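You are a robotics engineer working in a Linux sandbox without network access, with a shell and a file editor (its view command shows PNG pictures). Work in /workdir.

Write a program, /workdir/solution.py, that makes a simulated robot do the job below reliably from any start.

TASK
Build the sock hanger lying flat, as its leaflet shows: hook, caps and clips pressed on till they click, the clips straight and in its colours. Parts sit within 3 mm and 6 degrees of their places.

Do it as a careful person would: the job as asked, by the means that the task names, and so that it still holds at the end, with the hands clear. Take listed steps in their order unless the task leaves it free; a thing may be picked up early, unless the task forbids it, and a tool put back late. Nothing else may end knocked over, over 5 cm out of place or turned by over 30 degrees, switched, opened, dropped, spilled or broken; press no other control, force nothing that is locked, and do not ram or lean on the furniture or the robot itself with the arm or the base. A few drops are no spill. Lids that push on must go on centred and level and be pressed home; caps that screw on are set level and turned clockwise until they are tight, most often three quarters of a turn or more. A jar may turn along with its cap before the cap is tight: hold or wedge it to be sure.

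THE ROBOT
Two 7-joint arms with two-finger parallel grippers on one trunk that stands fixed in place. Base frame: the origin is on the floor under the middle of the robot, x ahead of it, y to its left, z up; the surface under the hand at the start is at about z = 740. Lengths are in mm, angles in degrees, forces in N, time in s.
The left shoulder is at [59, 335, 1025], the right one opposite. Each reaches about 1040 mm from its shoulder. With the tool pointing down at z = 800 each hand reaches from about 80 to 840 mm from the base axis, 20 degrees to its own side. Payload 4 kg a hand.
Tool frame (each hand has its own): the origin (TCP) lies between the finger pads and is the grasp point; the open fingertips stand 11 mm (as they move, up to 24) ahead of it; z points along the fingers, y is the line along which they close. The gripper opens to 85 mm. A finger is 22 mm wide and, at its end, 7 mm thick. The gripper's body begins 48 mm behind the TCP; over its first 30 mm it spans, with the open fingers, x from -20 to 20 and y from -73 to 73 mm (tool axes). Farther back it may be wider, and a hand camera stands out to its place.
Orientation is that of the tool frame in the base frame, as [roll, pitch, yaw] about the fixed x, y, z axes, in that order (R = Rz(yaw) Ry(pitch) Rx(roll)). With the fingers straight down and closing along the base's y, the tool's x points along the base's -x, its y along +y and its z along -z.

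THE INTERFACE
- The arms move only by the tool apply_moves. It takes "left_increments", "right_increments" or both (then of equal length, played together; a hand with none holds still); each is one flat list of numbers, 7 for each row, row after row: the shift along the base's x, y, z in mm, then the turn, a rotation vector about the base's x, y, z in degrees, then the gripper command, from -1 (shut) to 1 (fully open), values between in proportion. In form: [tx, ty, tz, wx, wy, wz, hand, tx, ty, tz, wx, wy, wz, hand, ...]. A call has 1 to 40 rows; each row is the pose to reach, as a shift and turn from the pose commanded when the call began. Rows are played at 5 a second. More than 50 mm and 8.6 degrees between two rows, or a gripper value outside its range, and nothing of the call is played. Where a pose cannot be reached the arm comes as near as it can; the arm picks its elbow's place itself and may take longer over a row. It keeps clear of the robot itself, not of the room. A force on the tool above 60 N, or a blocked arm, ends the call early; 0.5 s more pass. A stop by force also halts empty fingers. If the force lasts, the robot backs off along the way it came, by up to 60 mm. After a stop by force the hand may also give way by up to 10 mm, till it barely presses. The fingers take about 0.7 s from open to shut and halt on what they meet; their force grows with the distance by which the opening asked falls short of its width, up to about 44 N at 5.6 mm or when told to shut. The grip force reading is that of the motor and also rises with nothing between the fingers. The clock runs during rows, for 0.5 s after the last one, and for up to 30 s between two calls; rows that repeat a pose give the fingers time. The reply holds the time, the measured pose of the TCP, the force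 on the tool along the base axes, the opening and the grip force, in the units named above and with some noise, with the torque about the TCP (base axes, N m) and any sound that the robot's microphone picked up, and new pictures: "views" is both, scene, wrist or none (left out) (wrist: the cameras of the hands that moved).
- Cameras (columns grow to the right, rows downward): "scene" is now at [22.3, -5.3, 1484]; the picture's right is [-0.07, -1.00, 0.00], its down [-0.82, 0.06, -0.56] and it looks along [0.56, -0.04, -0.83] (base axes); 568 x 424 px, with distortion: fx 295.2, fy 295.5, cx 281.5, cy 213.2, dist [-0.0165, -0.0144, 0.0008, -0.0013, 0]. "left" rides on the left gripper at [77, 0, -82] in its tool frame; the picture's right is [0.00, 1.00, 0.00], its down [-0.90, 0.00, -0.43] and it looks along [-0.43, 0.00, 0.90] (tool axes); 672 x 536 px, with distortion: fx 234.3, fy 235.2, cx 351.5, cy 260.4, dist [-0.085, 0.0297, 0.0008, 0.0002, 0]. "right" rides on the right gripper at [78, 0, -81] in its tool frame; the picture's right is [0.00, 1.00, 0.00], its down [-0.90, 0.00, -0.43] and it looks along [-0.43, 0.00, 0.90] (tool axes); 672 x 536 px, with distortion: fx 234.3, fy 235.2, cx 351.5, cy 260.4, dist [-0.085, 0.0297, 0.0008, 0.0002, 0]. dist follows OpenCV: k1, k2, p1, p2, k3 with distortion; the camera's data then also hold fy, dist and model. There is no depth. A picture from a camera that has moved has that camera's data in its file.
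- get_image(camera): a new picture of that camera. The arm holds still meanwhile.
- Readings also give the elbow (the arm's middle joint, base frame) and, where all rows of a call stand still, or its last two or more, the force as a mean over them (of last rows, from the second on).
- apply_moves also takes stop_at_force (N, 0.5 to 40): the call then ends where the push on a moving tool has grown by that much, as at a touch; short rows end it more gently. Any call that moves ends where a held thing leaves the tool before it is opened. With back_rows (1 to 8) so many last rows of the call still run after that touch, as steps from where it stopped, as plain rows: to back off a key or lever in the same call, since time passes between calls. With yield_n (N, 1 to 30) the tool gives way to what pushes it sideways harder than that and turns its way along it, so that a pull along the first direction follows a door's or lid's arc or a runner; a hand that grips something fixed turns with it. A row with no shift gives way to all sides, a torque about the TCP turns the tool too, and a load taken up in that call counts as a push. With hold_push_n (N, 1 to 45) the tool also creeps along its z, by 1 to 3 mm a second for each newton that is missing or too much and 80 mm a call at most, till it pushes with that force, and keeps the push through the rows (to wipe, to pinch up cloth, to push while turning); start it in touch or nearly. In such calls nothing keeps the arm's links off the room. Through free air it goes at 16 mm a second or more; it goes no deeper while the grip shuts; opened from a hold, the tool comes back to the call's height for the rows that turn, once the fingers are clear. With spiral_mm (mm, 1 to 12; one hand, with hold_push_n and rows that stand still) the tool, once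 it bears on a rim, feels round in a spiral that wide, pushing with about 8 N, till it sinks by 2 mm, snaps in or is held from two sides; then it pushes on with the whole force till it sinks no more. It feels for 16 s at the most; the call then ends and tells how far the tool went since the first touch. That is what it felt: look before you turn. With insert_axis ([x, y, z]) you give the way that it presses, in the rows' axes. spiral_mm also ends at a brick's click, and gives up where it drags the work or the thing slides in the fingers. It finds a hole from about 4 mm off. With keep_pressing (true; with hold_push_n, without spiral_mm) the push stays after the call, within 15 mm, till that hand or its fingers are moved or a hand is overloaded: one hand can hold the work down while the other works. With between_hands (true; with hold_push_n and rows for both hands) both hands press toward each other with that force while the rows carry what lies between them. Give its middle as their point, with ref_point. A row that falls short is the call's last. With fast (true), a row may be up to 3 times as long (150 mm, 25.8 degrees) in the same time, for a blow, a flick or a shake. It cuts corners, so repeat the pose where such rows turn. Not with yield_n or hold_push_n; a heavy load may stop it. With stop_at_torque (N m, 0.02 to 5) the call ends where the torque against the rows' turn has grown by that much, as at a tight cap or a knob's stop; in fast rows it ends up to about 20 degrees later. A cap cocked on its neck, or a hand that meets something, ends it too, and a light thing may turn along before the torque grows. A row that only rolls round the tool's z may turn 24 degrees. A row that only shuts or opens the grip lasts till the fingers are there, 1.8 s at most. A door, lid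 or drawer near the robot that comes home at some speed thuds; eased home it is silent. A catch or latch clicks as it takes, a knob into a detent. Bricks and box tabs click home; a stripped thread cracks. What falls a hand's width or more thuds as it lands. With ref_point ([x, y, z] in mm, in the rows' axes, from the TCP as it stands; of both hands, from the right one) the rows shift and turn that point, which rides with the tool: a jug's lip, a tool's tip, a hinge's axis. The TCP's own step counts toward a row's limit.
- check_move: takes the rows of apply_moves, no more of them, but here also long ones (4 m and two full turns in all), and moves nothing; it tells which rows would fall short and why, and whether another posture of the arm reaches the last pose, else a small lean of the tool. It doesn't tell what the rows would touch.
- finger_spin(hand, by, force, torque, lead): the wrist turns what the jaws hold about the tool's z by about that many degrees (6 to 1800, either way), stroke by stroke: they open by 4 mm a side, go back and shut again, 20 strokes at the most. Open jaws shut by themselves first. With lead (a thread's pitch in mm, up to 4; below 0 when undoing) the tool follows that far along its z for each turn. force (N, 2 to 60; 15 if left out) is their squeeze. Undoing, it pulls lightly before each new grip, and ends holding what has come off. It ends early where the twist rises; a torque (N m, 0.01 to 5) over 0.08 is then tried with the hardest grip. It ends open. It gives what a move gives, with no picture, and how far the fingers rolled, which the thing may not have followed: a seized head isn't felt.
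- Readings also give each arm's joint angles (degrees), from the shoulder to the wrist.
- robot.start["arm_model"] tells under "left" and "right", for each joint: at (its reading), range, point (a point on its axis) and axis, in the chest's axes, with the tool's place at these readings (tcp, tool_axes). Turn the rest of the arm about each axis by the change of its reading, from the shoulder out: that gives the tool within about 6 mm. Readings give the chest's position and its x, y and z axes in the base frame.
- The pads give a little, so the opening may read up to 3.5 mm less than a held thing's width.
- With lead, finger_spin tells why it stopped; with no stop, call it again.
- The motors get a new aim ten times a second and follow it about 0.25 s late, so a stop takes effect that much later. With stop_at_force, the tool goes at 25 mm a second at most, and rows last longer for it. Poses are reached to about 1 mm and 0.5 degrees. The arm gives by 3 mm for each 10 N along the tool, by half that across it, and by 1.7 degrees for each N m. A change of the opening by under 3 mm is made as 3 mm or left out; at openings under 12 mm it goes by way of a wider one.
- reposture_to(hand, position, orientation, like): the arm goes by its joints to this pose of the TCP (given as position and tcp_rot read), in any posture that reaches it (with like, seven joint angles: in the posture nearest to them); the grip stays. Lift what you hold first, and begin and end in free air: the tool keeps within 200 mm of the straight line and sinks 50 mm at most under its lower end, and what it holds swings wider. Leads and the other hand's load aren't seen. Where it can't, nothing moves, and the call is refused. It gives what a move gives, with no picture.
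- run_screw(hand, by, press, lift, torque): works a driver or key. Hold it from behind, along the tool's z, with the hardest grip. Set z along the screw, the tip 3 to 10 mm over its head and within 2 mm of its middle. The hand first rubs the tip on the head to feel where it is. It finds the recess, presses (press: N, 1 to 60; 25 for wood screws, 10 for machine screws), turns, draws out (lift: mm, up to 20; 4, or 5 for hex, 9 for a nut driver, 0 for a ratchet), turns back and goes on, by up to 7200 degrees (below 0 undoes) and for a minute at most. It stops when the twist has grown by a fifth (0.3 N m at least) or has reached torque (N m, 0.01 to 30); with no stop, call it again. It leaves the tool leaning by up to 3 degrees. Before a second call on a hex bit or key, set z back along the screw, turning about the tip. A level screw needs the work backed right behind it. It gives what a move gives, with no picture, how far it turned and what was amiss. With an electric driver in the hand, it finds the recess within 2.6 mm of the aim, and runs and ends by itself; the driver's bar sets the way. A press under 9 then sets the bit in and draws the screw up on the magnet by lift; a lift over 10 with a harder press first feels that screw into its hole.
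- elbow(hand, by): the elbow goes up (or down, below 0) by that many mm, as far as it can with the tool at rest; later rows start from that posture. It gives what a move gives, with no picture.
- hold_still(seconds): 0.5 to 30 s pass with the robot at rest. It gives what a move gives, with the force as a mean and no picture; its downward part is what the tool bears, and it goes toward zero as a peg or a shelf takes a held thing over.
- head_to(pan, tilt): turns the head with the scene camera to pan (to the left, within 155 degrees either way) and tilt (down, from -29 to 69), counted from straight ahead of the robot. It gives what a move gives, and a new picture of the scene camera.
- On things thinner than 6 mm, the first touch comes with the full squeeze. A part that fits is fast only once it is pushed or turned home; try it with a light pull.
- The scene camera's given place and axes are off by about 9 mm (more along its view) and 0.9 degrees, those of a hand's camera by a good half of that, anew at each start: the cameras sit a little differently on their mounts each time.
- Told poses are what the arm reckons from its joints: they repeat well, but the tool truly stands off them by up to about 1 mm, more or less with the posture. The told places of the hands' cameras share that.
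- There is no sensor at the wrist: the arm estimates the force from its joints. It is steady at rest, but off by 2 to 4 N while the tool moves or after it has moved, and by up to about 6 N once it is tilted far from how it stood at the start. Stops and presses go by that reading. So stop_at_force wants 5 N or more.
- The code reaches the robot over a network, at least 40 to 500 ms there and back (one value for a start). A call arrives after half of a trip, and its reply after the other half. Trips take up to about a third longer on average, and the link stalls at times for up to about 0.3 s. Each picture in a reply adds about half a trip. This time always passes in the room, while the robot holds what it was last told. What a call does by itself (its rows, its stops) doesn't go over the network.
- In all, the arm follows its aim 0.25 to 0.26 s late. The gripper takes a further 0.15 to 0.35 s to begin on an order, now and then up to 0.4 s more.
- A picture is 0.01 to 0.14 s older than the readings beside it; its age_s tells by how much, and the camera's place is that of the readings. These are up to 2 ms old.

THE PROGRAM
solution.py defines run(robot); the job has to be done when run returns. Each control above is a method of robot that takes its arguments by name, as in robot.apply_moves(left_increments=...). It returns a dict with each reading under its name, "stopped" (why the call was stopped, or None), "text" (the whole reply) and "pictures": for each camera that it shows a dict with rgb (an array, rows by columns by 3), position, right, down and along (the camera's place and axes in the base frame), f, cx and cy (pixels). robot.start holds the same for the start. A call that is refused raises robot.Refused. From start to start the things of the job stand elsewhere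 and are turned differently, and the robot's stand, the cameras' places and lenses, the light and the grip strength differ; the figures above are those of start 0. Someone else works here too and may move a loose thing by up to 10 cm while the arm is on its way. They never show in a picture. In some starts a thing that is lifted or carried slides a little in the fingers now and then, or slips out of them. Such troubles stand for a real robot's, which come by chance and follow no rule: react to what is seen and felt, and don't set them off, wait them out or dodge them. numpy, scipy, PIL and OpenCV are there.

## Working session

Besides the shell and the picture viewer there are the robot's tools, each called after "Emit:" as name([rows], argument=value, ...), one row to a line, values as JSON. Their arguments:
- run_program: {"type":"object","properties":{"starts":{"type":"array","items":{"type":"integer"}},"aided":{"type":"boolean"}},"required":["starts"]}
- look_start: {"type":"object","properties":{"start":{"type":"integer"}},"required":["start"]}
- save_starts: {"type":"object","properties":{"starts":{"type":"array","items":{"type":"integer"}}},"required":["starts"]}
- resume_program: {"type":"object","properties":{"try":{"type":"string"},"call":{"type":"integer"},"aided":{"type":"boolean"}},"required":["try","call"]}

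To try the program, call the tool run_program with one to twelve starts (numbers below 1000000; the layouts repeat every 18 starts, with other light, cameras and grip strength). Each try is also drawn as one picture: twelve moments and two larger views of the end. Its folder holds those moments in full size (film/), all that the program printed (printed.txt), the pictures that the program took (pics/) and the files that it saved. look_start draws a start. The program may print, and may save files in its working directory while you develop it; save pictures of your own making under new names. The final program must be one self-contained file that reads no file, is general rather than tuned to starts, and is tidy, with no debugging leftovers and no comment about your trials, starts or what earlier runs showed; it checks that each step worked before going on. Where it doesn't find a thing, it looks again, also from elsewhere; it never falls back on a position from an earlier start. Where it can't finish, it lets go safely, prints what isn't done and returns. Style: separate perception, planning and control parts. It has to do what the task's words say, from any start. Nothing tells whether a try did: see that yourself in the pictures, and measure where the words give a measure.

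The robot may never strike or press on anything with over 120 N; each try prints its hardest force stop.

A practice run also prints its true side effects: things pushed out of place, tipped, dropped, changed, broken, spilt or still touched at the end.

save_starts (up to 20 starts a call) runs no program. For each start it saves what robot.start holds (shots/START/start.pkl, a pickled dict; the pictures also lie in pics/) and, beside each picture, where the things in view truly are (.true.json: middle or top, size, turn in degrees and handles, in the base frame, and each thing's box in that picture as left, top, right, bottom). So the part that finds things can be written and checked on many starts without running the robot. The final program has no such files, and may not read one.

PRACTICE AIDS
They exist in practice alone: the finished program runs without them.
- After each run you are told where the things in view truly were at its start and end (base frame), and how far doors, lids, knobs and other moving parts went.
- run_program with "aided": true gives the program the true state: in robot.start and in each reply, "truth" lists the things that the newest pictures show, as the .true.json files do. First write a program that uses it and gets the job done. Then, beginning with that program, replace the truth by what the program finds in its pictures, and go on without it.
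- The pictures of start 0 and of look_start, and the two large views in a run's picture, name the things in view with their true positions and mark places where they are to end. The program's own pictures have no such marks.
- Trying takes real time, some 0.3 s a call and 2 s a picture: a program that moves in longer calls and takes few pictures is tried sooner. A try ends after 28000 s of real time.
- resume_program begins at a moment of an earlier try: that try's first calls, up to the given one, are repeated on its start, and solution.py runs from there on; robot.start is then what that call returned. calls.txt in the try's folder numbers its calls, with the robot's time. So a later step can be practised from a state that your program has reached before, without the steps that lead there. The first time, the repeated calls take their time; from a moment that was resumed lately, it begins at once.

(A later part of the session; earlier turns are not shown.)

View /workdir/v/s203a.png

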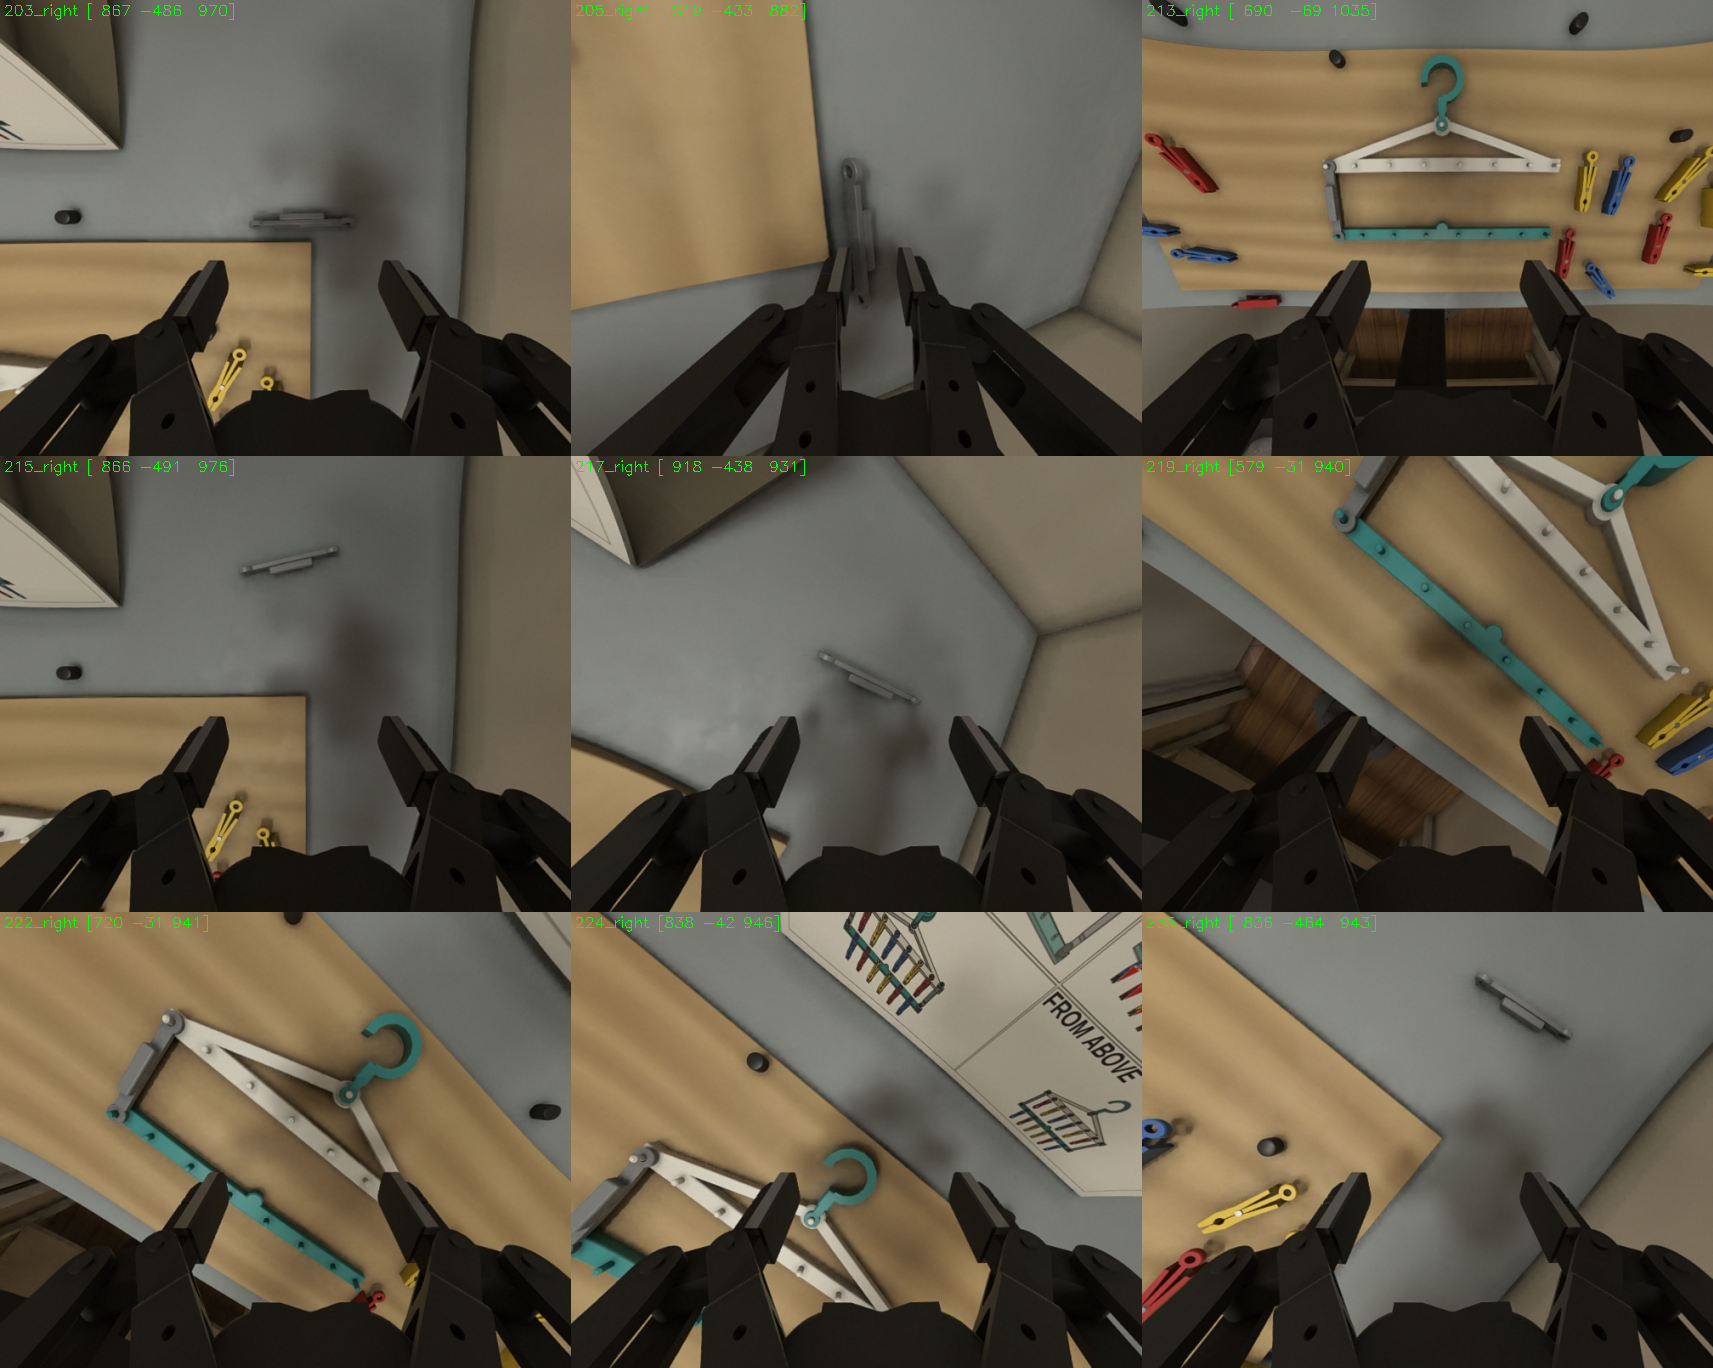

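```bash
cd /workdir && cat src/44_plan.py | head -420
```

```text
# ======================================================================================
# Planning: grasps, and which part goes where next
# ======================================================================================

FINGER_THICKNESS = 7.0
FINGER = np.array([[x, y, -back] for x in np.linspace(-11, 11, 9)
                   for y, back in ((0, 0), (3.5, 0), (7.5, 0), (7.5, 9), (9, 18), (19, 31), (30, 45))])
BODY = np.array([[x, y, z] for x in (-20, 0, 20) for y, z in ((0, -47), (40, -47), (40, -24), (58, -55), (75, -85))]
                + [[x, y, z] for x, z in ((55, -82), (100, -66), (110, -90)) for y in (0, 24)], float)
CARRY_HEIGHT = 42.0  # of anything's lowest point above the board
RELEASE_GAP = 9.0  # by how much the fingers open to let go
MOUNT_PITCHES = (12, 20, 4, -6, 28)
MOUNT_HOLDS = {  # how far along a part it is held for mounting, how high the fingertips are and how wide it is there
    'hook': (0.0, 7.3, 15.0), 'link': (0.0, 2.5, 12.0), 'cap': (0.0, 2.0, 16.0), 'clip': (-22.0, 2.7, 18.6)}
SQUARING_HOLDS = {'hook': (52.0, 4.0, 51.6), 'link': (0.0, 2.5, 12.0), 'clip': (-52.0, 4.0, 15.5)}
STATIONS = {  # where else it can be held, across its length
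    'frame': [(0, -22), (0, 22)], 'bar': [(0, 0), (0, -46), (0, 46), (0, -93), (0, 93)], 'hook': [(0, 0), (52, 0)],
    'link': [(0, 0), (12, 0), (-12, 0)], 'clip': [(-24, 0), (-44, 0), (-58, 0)], 'cap': [(0, 0)]}
HOVERS = {  # where a held part waits beside its seat, so that the camera sees both: ahead and outward
    'hook': (-60, 0), 'link': (-40, 35), 'cap': (0, 25), 'clip': (-16, 0)}
HOVER_HEIGHT = 22.0
STRAIGHT = {'hook': 2.0, 'clip': 2.5, 'link': 0.75}  # a part that is more askew is straightened
MOST_SAG = {'hook': 7.0, 'link': 6.0, 'cap': 6.0, 'clip': 3.0}  # in the fingers, of a part that is to be mounted
MOST_NUDGES, MOST_TURNS, MOST_PRESSES = 5, 5, 2  # for each part
REMOVAL_HEIGHT = 80.0  # the hanger is lifted so high that what leans on it slips off
GRASP_PITCHES = (8, -4, 20, -16, 32, -28, 42)  # a leaning hand reaches farther
GRASP_ROLLS = ((0, 2.0), (10, 1.0), (15, 1.0), (19, 1.0), (24, 1.0), (0, 0.3))  # each with the fingertips' clearance
GRASP_GAPS = ((13, 13), (8, 8), (5, 5), (3, 13), (13, 3), (3, 3))  # between a part and the fingers as they come down
SNUG_GAP = 6.0  # the least that they add up to


@lru_cache(maxsize=200)
def hand_points(width, opening, margin=0.0):
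    """Points on the hand's underside while its fingers go from one opening to another."""
    half = np.vstack([FINGER * [1 + margin / 11, 1, 1] + [0, gap / 2, finger_reach(gap)]
                      for gap in np.linspace(width, opening + 2 * margin, 4)] + [BODY])
    return np.vstack([half, half * [1, -1, 1]])


def headroom(relief, tool, points):
    points = apply(tool, points)
    return float((points[:, 2] - relief.at(points)).min())


def fingers_on(point, pitch, width, yaw=0.0, roll=0.0):
    """The tool's pose with the pads on both sides of a point and their lowest corner at its height."""
    sense = 1.0 if pitch >= 0 else -1.0
    return (shift(*point) @ turn(z=yaw) @ turn(x=roll) @ shift(-sense * 11 * max(0.0, 1 - abs(pitch) / 45))
            @ tool_axes(0, pitch) @ shift(sense * 11, 0, -finger_reach(width)))


def mount_hold(kind, pitch):
    """The tool's pose in the axes of a part that it is to mount."""
    along, height, width = MOUNT_HOLDS[kind]
    tool = fingers_on((along, 0, height), pitch, width)
    if kind == 'clip':  # as near to the eye as the rail lets the fingers come
        tool = shift(-RAIL_WIDTH / 2 - 1.7 - apply(tool, [11, 0, finger_reach(width)])[0]) @ tool
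    return tool


def hover_pose(slot, place):
    ahead, outward = HOVERS[slot.kind]
    return place @ shift(ahead, outward * np.sign(slot.seat[1, 3]), HOVER_HEIGHT)


@dataclass
class Hold:
    """How the hand works on a mounted part, in the axes of its place."""
    tool: np.ndarray
    opening: float = 0.0
    point: np.ndarray = None  # where the fingertips bear


def pressing_holds(kind):
    """Holds in which the shut fingertips rest on a part, as near to its pin as they can without touching that."""
    if kind == 'cap':
        return [Hold(fingers_on((0, 0, 12), pitch, 0), point=12 * UP) for pitch in (0, 8, 16, 24)]
    sense, pitches = (1, (4, 10, 20, 30)) if kind == 'hook' else (-1, (-8, -2, 4))
    tools = [shift(sense * (5.8 + 4 * max(0.0, sense * np.tan(np.radians(pitch)))), 0, 14)
             @ tool_axes(0, pitch) @ shift(sense * 11, 0, -finger_reach(0)) for pitch in pitches]
    return [Hold(tool, point=apply(tool, [-11 * np.sign(pitch), 0, finger_reach(0)]))
            for tool, pitch in zip(tools, pitches)]


def squaring_holds(kind):
    """Holds by which a mounted part can be turned about its pin."""
    along, height, width = SQUARING_HOLDS[kind]
    return [hold for gap in (14, 8) for pitch in MOUNT_PITCHES for hold in (
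        Hold(fingers_on((along, 0, height), pitch, width), width + gap),
        Hold(mount_hold(kind, pitch), MOUNT_HOLDS[kind][2] + gap))]


def sits_well(error):
    """Whether a part lies within what the job allows."""
    return error is not None and np.hypot(*error[:2, 3]) < 3 and abs(heading(error)) < 6


def nearer_side(point):
    return 'left' if point[1] > 0 else 'right'


def both_sides(first):
    return sorted(SIDES, key=lambda side: side != first)


def first_of(plans):
    return next(filter(None, plans), None)


class PinSearch:
    """Where to try next for a pin that was missed: the likeliest place that no touch has ruled out."""
    STEP, SCATTER, CAPTURE = 0.1, 1.1, 0.9

    def __init__(self):
        self.offsets = TopView((0, 0, 0), (4, 4), self.STEP).points
        self.odds = np.exp(-np.linalg.norm(self.offsets, axis=2) / self.SCATTER)

    def next_offset(self):
        odds = cv2.GaussianBlur(self.odds, (0, 0), 0.6 * self.CAPTURE / self.STEP)
        return self.offsets[np.unravel_index(np.argmax(odds), odds.shape)]

    def missed(self, offset):
        self.odds *= 0.02 + ramp(np.linalg.norm((self.offsets - offset)[..., :2], axis=2), self.CAPTURE, 0.6)


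def alike_poses(part):
    """The poses in which a part would look as it does."""
    turns = range(0, 360, 360 if part.rest == 1 else {'cap': 30, 'link': 180}.get(part.kind, 360))
    axis = part.lean[:3, 2]
    return sorted((turned_about(part.pose, part.middle, axis * angle) for angle in turns),
                  key=lambda pose: abs(replace(part, pose=pose).yaw))


def squared(pose, point, across):
    """A part's pose after the jaws have turned its nearest axis onto the line along which they close."""
    cosines = across @ pose[:3, :3]
    nearest = np.argmax(np.abs(cosines))
    twist = np.cross(pose[:3, nearest] * np.sign(cosines[nearest]), across)
    return turned_about(pose, point, np.degrees(twist / np.sinc(np.arcsin(min(1.0, np.linalg.norm(twist))) / np.pi)))


@dataclass
class Handling:
    """How a part is held to be laid down again."""
    attitude: np.ndarray  # in which it is let go
    rest: int  # in which it then lands
    stations: list
    leans: list  # the hand's yaw against the part, and its pitch
    height: float = -2.0  # of the fingertips above the part's underside, at least
    gap: float = RELEASE_GAP
    roll: float = 0.0  # of the hand, to either side
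    clearance: float = 2.0  # under the fingertips

    def landing(self, kind, pose, level):
        """The pose in which a part comes to lie: it falls about its lowest corner."""
        foot = HULLS[kind][np.argmin(apply(pose, HULLS[kind])[:, 2])]
        flat = lying(kind, self.rest, 0, 0, heading(pose @ inverse(self.attitude)), level)
        return shift(*(apply(pose, foot) - apply(flat, foot))[:2]) @ flat


def either_way(pitches):
    return [(yaw, pitch) for pitch in pitches for yaw in (0, 180)]


def carrying(part):
    """Moves a part as it lies."""
    return Handling(RESTS[part.kind][part.rest], part.rest, STATIONS[part.kind], either_way(GRASP_PITCHES))


def rolling(axis, stations, height):
    """Rolls a long part off its side, as far as lets its edge meet the board just before the lower finger."""
    lean = np.degrees(np.arctan2(FINGER_THICKNESS, height)) + 3
    return Handling(turn(*lean * np.array(axis)), 0, stations, either_way((0, 14, -14)), height, gap=6.0)


def toppling(rest):
    """Takes the hook by its top as it stands on its edge, and leans it so far that it falls the right way up."""
    attitude = turn(x=-45 * np.sign(RESTS['hook'][rest][2, 1])) @ RESTS['hook'][rest]
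    return Handling(attitude, 0, [(54, 0), (60, 0), (48, 0)], either_way((0, 14, -14, 28)), 37.0, gap=6.0)


def upending(sense, station):
    """Swings a part that lies upside down over its eye, and stands it on that, leaning the right way."""
    leans = [(90 - 90 * sense, pitch) for pitch in (58, 50, 66)]
    return Handling(turn(y=65 * sense), 0, [station], leans, gap=2 * RELEASE_GAP)


TIPPINGS = {  # for each rest but the upright one
    ('cap', 1): Handling(turn(y=14), 0, STATIONS['cap'], [(0, -26), (180, 50)]),
    ('cap', 2): Handling(turn(y=104), 1, STATIONS['cap'], [(0, -26), (180, 50)]),
    ('bar', 1): rolling((0, 1, 0), STATIONS['bar'], 11.0),
    ('bar', 2): rolling((0, -1, 0), STATIONS['bar'], 11.0),
    ('bar', 3): replace(rolling((0, 1, 0), STATIONS['bar'][1:], 11.0), height=-2.0, roll=20, clearance=1.0),
    ('link', 1): replace(rolling((1, 0, 0), STATIONS['link'], 8.5), roll=21),
    ('clip', 1): rolling((1, 0, 0), [(-46, 0), (-54, 0)], 10.5),
    ('clip', 2): rolling((-1, 0, 0), [(-46, 0), (-54, 0)], 10.5),
    ('clip', 3): upending(1, (-56, 0)),
    ('link', 2): upending(1, (-12, 0)),
    ('hook', 1): upending(-1, (52, 0)),
    ('hook', 2): toppling(2),
    ('hook', 3): toppling(3)}


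def tipping(part):
    """Takes a part on to its next rest. One that has fallen back is let go nearer to that."""
    handling = TIPPINGS[part.kind, part.rest]
    landed, share = RESTS[part.kind][handling.rest], (1.0, 0.8, 0.9)[part.taken_from.count(part.rest) % 3]
    return replace(handling, attitude=turn(*share * rotation_vector(handling.attitude @ inverse(landed))) @ landed)


def next_hold(part):
    """About how the hand will come for a part."""
    if part.rest == 0 and part.kind in MOUNT_HOLDS:
        return part.pose @ mount_hold(part.kind, MOUNT_PITCHES[0])
    handling = tipping(part) if part.rest else carrying(part)
    flip, pitch = handling.leans[0]
    point = apply(part.pose, [*handling.stations[0], MIDDLES[part.kind][2]])
    return fingers_on(point, pitch, 16, part.yaw + flip + (90 if part.kind in FACES else 0))


@dataclass
class Grasp:
    part: Part
    tool: np.ndarray
    grip: np.ndarray  # the part's pose in the tool frame once the jaws have shut
    width: float
    opening: float
    handling: Handling

    def holds(self, width):
        """Whether shut fingers that stand so wide apart have the part between them."""
        return width > max(3.0, self.width / 2 - 2)

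    @property
    def sink(self):
        """How much higher the hand has to stay till its fingers are nearly shut, if one hangs lower."""
        return (self.opening - self.width - SNUG_GAP) / 2 * abs(self.tool[2, 1])


@dataclass
class Plan:
    side: str
    grasp: Grasp
    slot: Slot = None  # where the part is mounted
    target: np.ndarray = None  # or else its pose when it is let go

    @property
    def part(self):
        return self.grasp.part

    @property
    def tool(self):
        return self.grasp.tool


@dataclass
class Nudge:
    """A plan to slide a part along under the shut fingertips."""
    side: str
    part: Part
    tool: np.ndarray
    stroke: np.ndarray


@dataclass
class Removal:
    """A plan to lift the capped hanger by its bar, and to set it down at another site."""
    side: str
    grasp: Grasp
    motion: np.ndarray


def mount_grasps(part, pitch, relief):
    """Grasps from which an upright part can go straight onto its pin."""
    width = MOUNT_HOLDS[part.kind][2]
    for pose in alike_poses(part):
        pose = lying(part.kind, 0, *part.middle[:2], heading(pose), part.middle[2] - MIDDLES[part.kind][2])
        tool = pose @ mount_hold(part.kind, pitch)
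        for gap in (16, 10, SNUG_GAP):
            if headroom(relief, tool, hand_points(width, width + gap, 1.5)) > 1.2:
                yield Grasp(part, tool, inverse(tool) @ pose, width, width + gap, carrying(part))
                break


def any_grasps(part, relief, handling):
    """All grasps by which a part can be handled so, the best first."""
    kind, rolls, rated = part.kind, {handling.roll, -handling.roll}, []
    for pose, (rank, station) in itertools.product(alike_poses(part), enumerate(handling.stations)):
        yaw = replace(part, pose=pose).yaw + (90 if kind in FACES else 0)
        axes = shift(*apply(pose, [*station, MIDDLES[kind][2]])) @ turn(z=yaw)
        points = apply(inverse(axes) @ pose, CLOUDS[kind])
        points = points[(np.abs(points[:, 0]) < 10) & (np.abs(points[:, 1]) < 28)]
        width = float(np.ptp(points[:, 1]))
        middle = apply(axes, [0, (points[:, 1].min() + points[:, 1].max()) / 2, 0])
        bottom, top = axes[2, 3] + points[:, 2].min(), axes[2, 3] + points[:, 2].max()
        for (order, (flip, pitch)), lean in itertools.product(enumerate(handling.leans), rolls):
            centred = fingers_on((*middle[:2], 0), pitch, width, yaw + flip, lean)
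            slant, held = abs(centred[2, 1]) / 2, squared(pose, middle, centred[:3, 1])
            twist = np.linalg.norm(rotation_vector(held @ inverse(pose)))
            for left, right in GRASP_GAPS:
                tool = shift(*axes[:3, 1] * (left - right) / 2) @ centred
                room = min(headroom(relief, tool, hand_points(width, width + gap, 1.5)) + slant * (gap - SNUG_GAP)
                           for gap in (left + right, SNUG_GAP))
                height = max(handling.clearance - room, bottom + handling.height)
                if top - height < max(3.5, 2 + slant * width):
                    continue
                grasp = Grasp(part, shift(z=height) @ tool, inverse(shift(z=height) @ centred) @ held,
                              width, width + left + right, handling)
                drop = apply(let_go_at(grasp, handling.attitude, 0.0), HULLS[kind])[:, 2].min()
                if drop < 8:
                    rated.append((4 * max(0.0, 7 - top + height) + 15 / left + 15 / right + rank + order / 4 + drop
                                  + abs(wrap(yaw + flip)) / 90 + twist / 4
                                  + sum(3 for other in part.tried if distance(tool, other) < 8), grasp))
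    return [grasp for _, grasp in sorted(rated, key=lambda pair: pair[0])]


def lies_sideways(tool):
    """Whether one finger is under what the hand holds."""
    return abs(tool[2, 1]) > 0.5


def let_go_at(grasp, pose, level):
    """A held part's pose, raised or lowered till it or the hand just meets a level.

    The fingers need room to open, unless one lies under the part: that one stays down, and only the other gives way.
    """
    tool = pose @ inverse(grasp.grip)
    gap, room = (0, 0) if lies_sideways(tool) else (grasp.handling.gap, 1)
    hand = apply(tool, hand_points(grasp.width, grasp.width + gap))
    return shift(z=level - min(apply(pose, HULLS[grasp.part.kind])[:, 2].min(), hand[:, 2].min() - room)) @ pose


class Planner:
    """Chooses the next part, the arm and the grasp, and where the part goes."""
    PLACE_TOLERANCE = {'frame': (12.0, 4.0), 'bar': (3.0, 0.8)}

    def __init__(self, scene, reaches):
        self.scene, self.reaches = scene, reaches
        self.site = None  # to which the frame is to go, with all that is on it

    def in_place(self, rail, slack=1.0):
        """Whether the frame or the bar lies well enough for the next step."""
        offset = self.scene.offset(rail)
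        far, askew = slack * np.array(self.PLACE_TOLERANCE[rail.kind])
        return rail.rest == 0 and np.hypot(*offset[:2, 3]) < far and abs(heading(offset)) < askew

    def strayed_rails(self):
        """The frame or the bar if it has left its place before a link holds them together."""
        return [rail for rail in self.scene.rails if not self.scene.linked and not self.in_place(rail, 2.5)]

    def part_to_press(self):
        """A part that sits on its pin but hasn't clicked, or None. One that won't click is taken off again."""
        return first_of(part for part in self.scene.loose
                        if part.slot and part.kind != 'link' and part.presses < MOST_PRESSES)

    def link_to_turn(self, slack):
        """The link by which the bar is to be brought square, or None. The one that has swung outward has more room."""
        scene = self.scene
        links = [slot for slot in scene.slots if slot.kind == 'link' and not scene.lacks('link')
                 and slot.turns < MOST_TURNS and abs(scene.askew(slot)) > slack * STRAIGHT['link']]
        return min(links, key=lambda slot: (slot.turns // 2, scene.askew(slot) * slot.seat[1, 3]), default=None)

    def resting_place(self, grasp, side):
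        """Where to lay a held part down, out of the way if that can be."""
        for keep_free in ([] if grasp.part.kind in FACES else self.scene.planned(self.site), []):
            target = self.free_spot(grasp, side, keep_free)
            if target is not None:
                return target
        raise Trouble(f'there is no room for the {grasp.part.name}')

    def loose_in_turn(self):
        return sorted(self.scene.loose, key=lambda part: (part.failures, part not in self.scene.fresh))

    def next_plan(self, slots, side):
        """What to do next toward filling the slots, or None if no part for them is known or can be taken."""
        scene, sides, loose = self.scene, both_sides(side), self.loose_in_turn()
        plan = self.make_room(sides)
        if plan:
            return plan
        pairs = [(part, slot) for part in loose for slot in slots if part.name == f'{slot.colour} {slot.kind}']
        for _, equals in itertools.groupby(pairs, key=lambda pair: pair[0].failures):
            equals = sorted(equals, key=lambda pair: (
                pair[0] not in scene.fresh, nearer_side(pair[0].middle) != side,
                np.linalg.norm(pair[0].middle - place_of(scene.place(pair[1])))))
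            plan = (first_of(self.direct(part, slot, sides) for part, slot in equals)
                    or first_of(self.by_way_of_the_board(part, slot) for part, slot in equals))
            if plan:
                return plan
        return first_of(self.nudge(part, sides) for part, _ in pairs)

    def make_room(self, sides):
        """A plan that clears the hanger's site, or else takes the hanger to a better one; None if there is no need."""
        scene, stuck = self.scene, []
        for _ in range(4):
            planned = scene.planned(self.site)
            zone = scene.relief(planned)
            intruders = [part for part in self.loose_in_turn() if self.intrudes(part, zone)]
            for part in intruders:
                plan = self.transfer(part, sides, planned) or self.nudge(part, sides)
                if plan:
                    return plan
            if scene.lacks('cap') or not intruders and self.site is None and self.is_well_sited(zone):
                return None
            if not intruders and self.site is not None and (plan := self.removal(sides)):
                return plan
            stuck += intruders
            self.site = self.better_site(stuck)
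        self.site = None
        return None

    def intrudes(self, part, zone):
        """Whether a part lies where the hanger is to be, and isn't about to go into it."""
        awaited = part.kind in FACES or part is self.scene.passed_on and self.site is None
        return not awaited and part.failures < 6 and zone.crowds(part)

    def is_well_sited(self, relief):
        """Whether the hanger faces the robot, with the board under its frame and its bar."""
        scene = self.scene
```

```bash
cd /workdir && cat src/44_plan.py | tail -n +421; cat src/10_parts.py
```

```text
        return abs(heading(scene.offset(scene.frame))) < 25 and all(map(relief.bears, scene.rails))

    def better_site(self, stuck):
        """A site on the board that is well away from the stuck parts, and from as many others as can be."""
        scene = self.scene
        middle = scene.place(scene.slot_of('frame'))
        work, zone = scene.relief(scene.built()), scene.relief(scene.planned(middle))
        stuck = stuck + list(filter(work.crowds, scene.loose))

        def cost(aside):
            back = middle @ shift(0, -aside) @ inverse(middle)
            gaps = {part: zone.space(apply(back @ part.pose, CLOUDS[part.kind][::5])).min() for part in scene.loose}
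            return (abs(aside) + 60 * sum(gap < ROOM_ROUND_WORK for gap in gaps.values())
                    + 30 * sum(max(0, 3 * ROOM_ROUND_WORK - gaps[part]) for part in stuck))

        return middle @ shift(0, min(range(-260, 261, 20), key=cost))

    def removal(self, sides):
        scene = self.scene
        motion = self.site @ inverse(scene.frame.pose)
        relief = scene.relief([part for part in scene.others(None) if part is not scene.bar])
        for grasp, side in itertools.product(any_grasps(scene.bar, relief, carrying(scene.bar))[:40], sides):
            if all(self.reaches[side].allows(tool, REMOVAL_HEIGHT) for tool in (grasp.tool, motion @ grasp.tool)):
                return Removal(side, grasp, motion)
        return None

    def direct(self, part, slot, sides):
        """A plan that takes a part straight to its slot."""
        scene, place = self.scene, self.scene.place(slot)
        relief = scene.obstacles(part)
        if part.rest or part.hemmed_in:
            return None
        if slot.kind in FACES:
            for grasp, side in itertools.product(any_grasps(part, relief, carrying(part))[:40], sides):
                target = let_go_at(grasp, place, scene.level)
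                if self.reaches[side].allows(grasp.tool) and self.reaches[side].allows(target @ inverse(grasp.grip)):
                    return Plan(side, grasp, target=target)
            return None
        uncertain = part.kind == 'link' and not relief.bears(part)
        if slope(part.lean) > 3 or uncertain or part.doubted:
            return None
        for pitches, side in itertools.product((MOUNT_PITCHES[:3], MOUNT_PITCHES[3:]), sides):
            reach = self.reaches[side]
            for pitch in pitches:
                hold = mount_hold(slot.kind, pitch)
                if reach.allows(place @ hold, 15) and reach.allows(hover_pose(slot, place) @ hold, 25):
                    for grasp in mount_grasps(part, pitch, relief):
                        if reach.allows(grasp.tool):
                            return Plan(side, grasp, slot)
        return None

    def by_way_of_the_board(self, part, slot):
        """A plan that lays a part down where and how it is easier to take for its slot."""
        place = self.scene.place(slot)
        next_side = nearer_side(place_of(place))
        keep_free = [] if slot.kind == 'bar' else [Part(slot.kind, slot.colour, place)]
        return self.transfer(part, both_sides(next_side), keep_free, next_side)

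    def nudge(self, part, sides):
        """A plan that slides a part to where the fingers have more room."""
        relief, points = self.scene.obstacles(part), apply(part.pose, CLOUDS[part.kind])
        shifts = TopView((0, 0, 0), (24, 24), 4).points.reshape(-1, 3)
        ways = points[::7] + np.array([0, 0.3, 0.6, 1.0])[:, None, None, None] * shifts[:, None]
        from_edge = relief.beyond_board(ways) * np.sign(relief.beyond_board(part.middle))
        spaces = np.clip(np.minimum(relief.space(ways), from_edge), 0, 14)
        blocked = (spaces[1:] == 0).mean(2).max(0) > (spaces[0] == 0).mean() + 0.03
        gains = (spaces[1:] - spaces[0]).mean((0, 2)) * ~blocked * relief.on_table(ways[-1]).all(1)
        if gains.max() < 1.5 or part.nudges >= MOST_NUDGES:
            return None
        stroke, yaw = shifts[np.argmax(gains)], part.yaw + (90 if part.kind in FACES else 0)
        stations = np.roll(STATIONS[part.kind], part.nudges + 1, 0)
        for station, (flip, pitch), side in itertools.product(stations, either_way((0, 12, 24, -12, 36)), sides):
            x, y, _ = apply(part.pose, [*station, MIDDLES[part.kind][2]])
            top = points[np.hypot(*(points[:, :2] - (x, y)).T) < 12, 2].max()
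            tool = fingers_on((x, y, top), pitch, 0, yaw + flip)
            if all(headroom(relief, pose, hand_points(0, 0)) > -1 and self.reaches[side].allows(pose)
                   for pose in (tool, shift(*stroke) @ tool)):
                return Nudge(side, part, tool, stroke)
        return None

    def transfer(self, part, sides, keep_free, next_side=None):
        if part.hemmed_in:
            return None
        relief = self.scene.obstacles(part)
        ways = [tipping(part)] if part.rest else []
        ways += [replace(carrying(part), roll=roll, clearance=clearance) for roll, clearance in GRASP_ROLLS]
        for handling in ways:
            grasps = any_grasps(part, relief, handling)
            for some, side in itertools.product((grasps[:12], grasps[12:]), sides):
                for grasp in itertools.islice((grasp for grasp in some if self.reaches[side].allows(grasp.tool)), 6):
                    target = self.free_spot(grasp, side, keep_free, next_side)
                    if target is not None:
                        return Plan(side, grasp, target=target)
        return None

    def free_spot(self, grasp, side, keep_free, next_side=None):
        """The pose in which to let a held part go on the board, well within the reach of the arm that takes it next."""
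        scene, part, handling, options = self.scene, grasp.part, grasp.handling, []
        giver, taker = self.reaches[side], self.reaches[next_side or side]
        standing, reserved = scene.obstacles(part), scene.obstacles(part, keep_free)
        spots = apply(scene.board, TopView((0, 0, 0), (156, 420), 12).points.reshape(-1, 3))
        spots = spots[reserved.space(spots) > 16]
        for yaw in heading(scene.board) + np.arange(-180, 180, 30):
            pose = let_go_at(grasp, turn(z=yaw) @ handling.attitude, 0.0)
            landed = replace(part, pose=handling.landing(part.kind, pose, 0.0), rest=handling.rest)
            pose, landed.pose = (shift(*-landed.middle[:2]) @ each for each in (pose, landed.pose))
            tool, again = pose @ inverse(grasp.grip), next_hold(landed)
            footprint = spots[:, None] + apply(landed.pose, CLOUDS[part.kind][::40])
            hand = apply(tool, hand_points(grasp.width, grasp.width + handling.gap))
            hand = spots[:, None] + np.vstack([hand[hand[:, 2] < 30][::3], place_of(tool)])
            space = np.minimum(reserved.space(footprint).min(1), standing.space(hand).min(1) + 7)
            wrists = spots + apply(tool, WRIST_IN_TOOL)
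            cost = (4 * np.maximum(0, 26 - space) + 0.5 * giver.strain(wrists)
                    + taker.strain(spots + apply(again, WRIST_IN_TOOL))
                    + 0.15 * abs(yaw) + 0.04 * np.linalg.norm(spots - part.middle, axis=1))
            usable = ((space > 12) & (standing.beyond_board(footprint).max(1) < -8)
                      & (giver.stretch(wrists) < Reach.LONGEST - 8))
            options += [(cost[i], shift(*spots[i]), pose, again)
                        for i in np.argsort(cost + 1e6 * ~usable)[[0, 8, 40, 120]] if usable[i]]
        options.sort(key=lambda option: option[0])
        for takers in ([taker], [giver], []):
            for _, spot, pose, again in options:
                if giver.allows(spot @ pose @ inverse(grasp.grip)) and all(arm.allows(spot @ again) for arm in takers):
                    return spot @ pose
        return None


# ======================================================================================
# The kit. A part's x points toward the hook's end of the finished hanger, its z up from
# its underside. A shape is a list of convex solids, each given by its corners.
# ======================================================================================

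def prism(outline, bottom, top):
    return [np.array([[x, y, z] for z in {bottom, top} for x, y in outline], float)]


def box(x0, x1, y0, y1, bottom, top):
    return prism(list(itertools.product((x0, x1), (y0, y1))), bottom, top)


def arc(x, y, radius, angles):
    return [(x + radius * np.cos(a), y + radius * np.sin(a)) for a in np.radians(angles)]


def disc(x, y, radius, bottom, top):
    return prism(arc(x, y, radius, np.arange(0, 360, 15)), bottom, top)


def ring(x, y, inner, outer, bottom, top, first=0.0, last=360.0):
    angles = np.linspace(first, last, 19)
    return [prism(arc(x, y, inner, pair) + arc(x, y, outer, pair), bottom, top)[0]
            for pair in zip(angles, angles[1:])]


def beam(start, end, width, bottom, top):
    """A straight strip in short lengths, so that it can bend with the lens."""
    start, end = np.array(start, float), np.array(end, float)
    length = np.linalg.norm(end - start)
    across = np.array([start[1] - end[1], end[0] - start[0]]) * width / 2 / length
    stations = np.linspace(start, end, int(length // 25) + 2)
    return [prism([a - across, a + across, b - across, b + across], bottom, top)[0]
            for a, b in zip(stations, stations[1:])]


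def mirrored(shape):
    return shape + [solid * [1, -1, 1] for solid in shape]


RAIL_WIDTH, RAIL_HEIGHT = 18.0, 10.0
CLIP_PINS = np.linspace(115, -115, 6)  # along a rail, from left to right
END_PINS = (150.0, -150.0)
SHORT_PIN_TOP, END_PIN_TOP = 18.0, 23.0
APEX = 48.0
RAIL_SPACING = 96.0
FRAME_ON_BOARD = 30.0  # ahead of the board's middle: there the whole hanger lies on the board
CAP_SEAT = 15.0
CLIP_COLOURS = ('red', 'yellow', 'blue')


def rail(bottom):
    return beam((0, -160), (0, 160), RAIL_WIDTH, bottom, RAIL_HEIGHT)


def triangle(bottom):
    struts = mirrored(beam((2.4, 148), (48.15, 8), 11.65, bottom, RAIL_HEIGHT))
    return rail(bottom) + struts + disc(APEX, 0, 12, bottom, RAIL_HEIGHT)


RAIL_PINS = ([disc(0, y, 3, RAIL_HEIGHT, SHORT_PIN_TOP)[0] for y in CLIP_PINS]
             + [disc(0, y, 3, RAIL_HEIGHT, END_PIN_TOP)[0] for y in END_PINS])
BARE_PIN = disc(0, 0, 3, -0.5, END_PIN_TOP - CAP_SEAT)  # what a link leaves free, in the axes of the cap's seat
FACES = {'frame': triangle(RAIL_HEIGHT), 'bar': rail(RAIL_HEIGHT) + disc(9, 0, 9, RAIL_HEIGHT, RAIL_HEIGHT)}
FACE_SEEMS_LOWER = 0.85  # than it is, since its lit edges are rounded
SHAPES = {
    'frame': triangle(0) + RAIL_PINS + disc(APEX, 0, 3, RAIL_HEIGHT, SHORT_PIN_TOP),
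    'bar': rail(0) + disc(9, 0, 9, 0, RAIL_HEIGHT) + RAIL_PINS,
    'hook': (ring(0, 0, 3.4, 7.5, 10, 14) + box(5, 15, -4, 4, 10, 14) + box(14.5, 33, -6, 6, 0, 14)
             + ring(52, 0, 17.7, 25.8, 0, 14, -180, 100)),
    'link': (ring(48, 0, 3.4, 9, 0, 4.5) + ring(-48, 0, 3.4, 9, 0, 4.5) + beam((-43, 0), (43, 0), 12, 0, 4.5)
             + box(-24, 24, -6, 6, 4.5, 13)),
    'clip': (ring(0, 0, 3.4, 7.5, 10, 14) + box(-44, -5, -2.2, 2.2, 10, 14)
             + prism([(-75, -5.3), (-75, 5.3), (-60.5, -7.9), (-60.5, 7.9), (-44, -7.2), (-44, 7.2)], 0, 14)
             + mirrored(prism([(-44, 2.2), (-44, 7.2), (-13, 5.4), (-13, 9.3)], 0, 14))),
    'cap': [np.vstack(disc(0, 0, 8, 0, 9.8) + disc(0, 0, 6.2, 11.5, 11.5) + disc(0, 0, 3, 12, 12))],
}
HULLS = {kind: (corners := np.vstack(shape))[ConvexHull(corners).vertices] for kind, shape in SHAPES.items()}
MIDDLES = {'frame': (10, 0, 5), 'bar': (0, 0, 5), 'hook': (44, 0, 7), 'link': (0, 0, 5),
           'clip': (-42, 0, 7), 'cap': (0, 0, 6)}
RESTS = {  # the turns after which a part lies still; the first is the right way up
    'frame': [turn()],
    'bar': [turn(), turn(y=90), turn(y=-90), turn(y=41) @ turn(x=180)],
    'hook': [turn(), turn(x=180), turn(x=90) @ turn(z=20.5), turn(x=-90) @ turn(z=-20.5)],
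    'link': [turn(), turn(x=111), turn(x=180)],
    'clip': [turn(), turn(x=90), turn(x=-90), turn(x=180)],
    'cap': [turn(), turn(y=90), turn(y=180)],
}


def cloud(shape, step=1.5):
    """Points along the edges and across the faces of a shape."""
    points = []
    for solid in shape:
        for a, b in itertools.combinations(solid, 2):
            points.append(np.linspace(a, b, int(np.linalg.norm(b - a) / step) + 2))
    points = np.vstack(points)
    return points[np.unique(np.round(points / step), axis=0, return_index=True)[1]]


CLOUDS = {kind: cloud(shape) for kind, shape in SHAPES.items()}


def lying(kind, rest, x, y, yaw, level):
    """The pose of a part that lies on a level surface with its middle over x, y."""
    pose = turn(z=yaw) @ RESTS[kind][rest] @ shift(*-np.array(MIDDLES[kind], float))
    return shift(x, y, level - apply(pose, HULLS[kind])[:, 2].min()) @ pose


@dataclass(eq=False)
class Part:
    kind: str
    colour: str
    pose: np.ndarray
    rest: int = 0  # which of RESTS it lies in
    score: float = 0.0  # how well it matched the picture
    taken_from: tuple = ()  # the rests from which it was taken up
    failures: int = 0  # how often something went wrong with it
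    misses: int = 0  # how often the fingers failed to take it as it lies now
    tried: tuple = ()  # the tool's poses in which they failed
    nudges: int = 0  # how often it was slid along to make room for them
    slot: 'Slot' = None  # the one on whose pin it sits
    presses: int = 0  # how often the fingertips came to press it home there
    doubted: bool = False  # it may not lie as it seems to, so it is laid down afresh before it is mounted

    @property
    def middle(self):
        return apply(self.pose, MIDDLES[self.kind])

    @property
    def lean(self):
        """Its pose without the turn of its rest."""
        return self.pose @ inverse(RESTS[self.kind][self.rest])

    @property
    def yaw(self):
        return heading(self.lean)

    @property
    def hemmed_in(self):
        """Whether the fingers have shown that they don't get at it as it lies."""
        return self.misses >= 2

    @property
    def name(self):
        return f'{self.colour} {self.kind}'


@dataclass(eq=False)
class Slot:
    """A part's place in the finished hanger."""
    kind: str
    colour: str
    base: str  # what it sits on
    seat: np.ndarray  # its pose in the axes of that
    name: str
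    filled: bool = False
    askew: float = 0.0  # by how much its hook or clip was seen to have swung about the pin
    turns: int = 0  # how often its part was turned straight


def building_steps(frame_colours, bar_colours):
    """The leaflet's steps in their order, each as the slots that it fills."""
    ends = list(zip(SIDES, END_PINS))
    return [
        [Slot('frame', 'white', 'board', shift(FRAME_ON_BOARD), 'the frame')],
        [Slot('hook', 'teal', 'frame', shift(APEX), 'the hook')],
        [Slot('bar', 'teal', 'frame', shift(-RAIL_SPACING), 'the bar')],
        [Slot('link', 'grey', 'frame', shift(-RAIL_SPACING / 2, y, RAIL_HEIGHT), f'the {side} link')
         for side, y in ends],
        [Slot('cap', 'black', base, shift(0, y, CAP_SEAT), f"the {base}'s {side} cap")
         for base in ('frame', 'bar') for side, y in ends],
        *([Slot('clip', colour, base, shift(0, y), f"the {base}'s clip {number}")
           for number, (colour, y) in enumerate(zip(colours, CLIP_PINS), 1)]
          for base, colours in (('frame', frame_colours), ('bar', bar_colours)))]


BOARD_DEPTH, BOARD_WIDTH, BOARD_THICKNESS = 340.0, 880.0, 9.0
BOARD = [box(x, x + 34, y, y + 40, 0, 0)[0] for x in np.arange(-170, 170, 34) for y in np.arange(-440, 440, 40)]
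TABLE_HEIGHT, TABLE_WIDTH = 740.0, 1240.0
LEAFLET_WIDTH, LEAFLET_HEIGHT, LEAFLET_LEAN = 420.0, 297.0, 30.0
FULL_OPENING = 85.0


def finger_reach(width):
    """How far the fingertips stand ahead of the grasp point."""
    return 24 - 57 + np.sqrt(57 ** 2 - (width / 2 - 6) ** 2)


def hand_shape(width):
    """The gripper as its own camera sees it."""
    half, tip = width / 2, finger_reach(width)
    finger = (box(-11, 11, half, half + 7.5, tip - 38, tip)
              + [np.array([[x, y, z] for x in (-12, 12)
                           for y, z in ((half + 2, tip - 18), (half + 9, tip - 18), (half + 2, tip - 45),
                                        (half + 30, tip - 45), (half + 30, tip - 56))])]
              + [np.array([[x, y, z] for x in (-20, 20)
                           for y, z in ((half, tip - 41), (half + 32, tip - 48), (6, -85), (75, -85))])])
    return mirrored(finger) + box(-20, 20, -40, 40, -85, -47)
```

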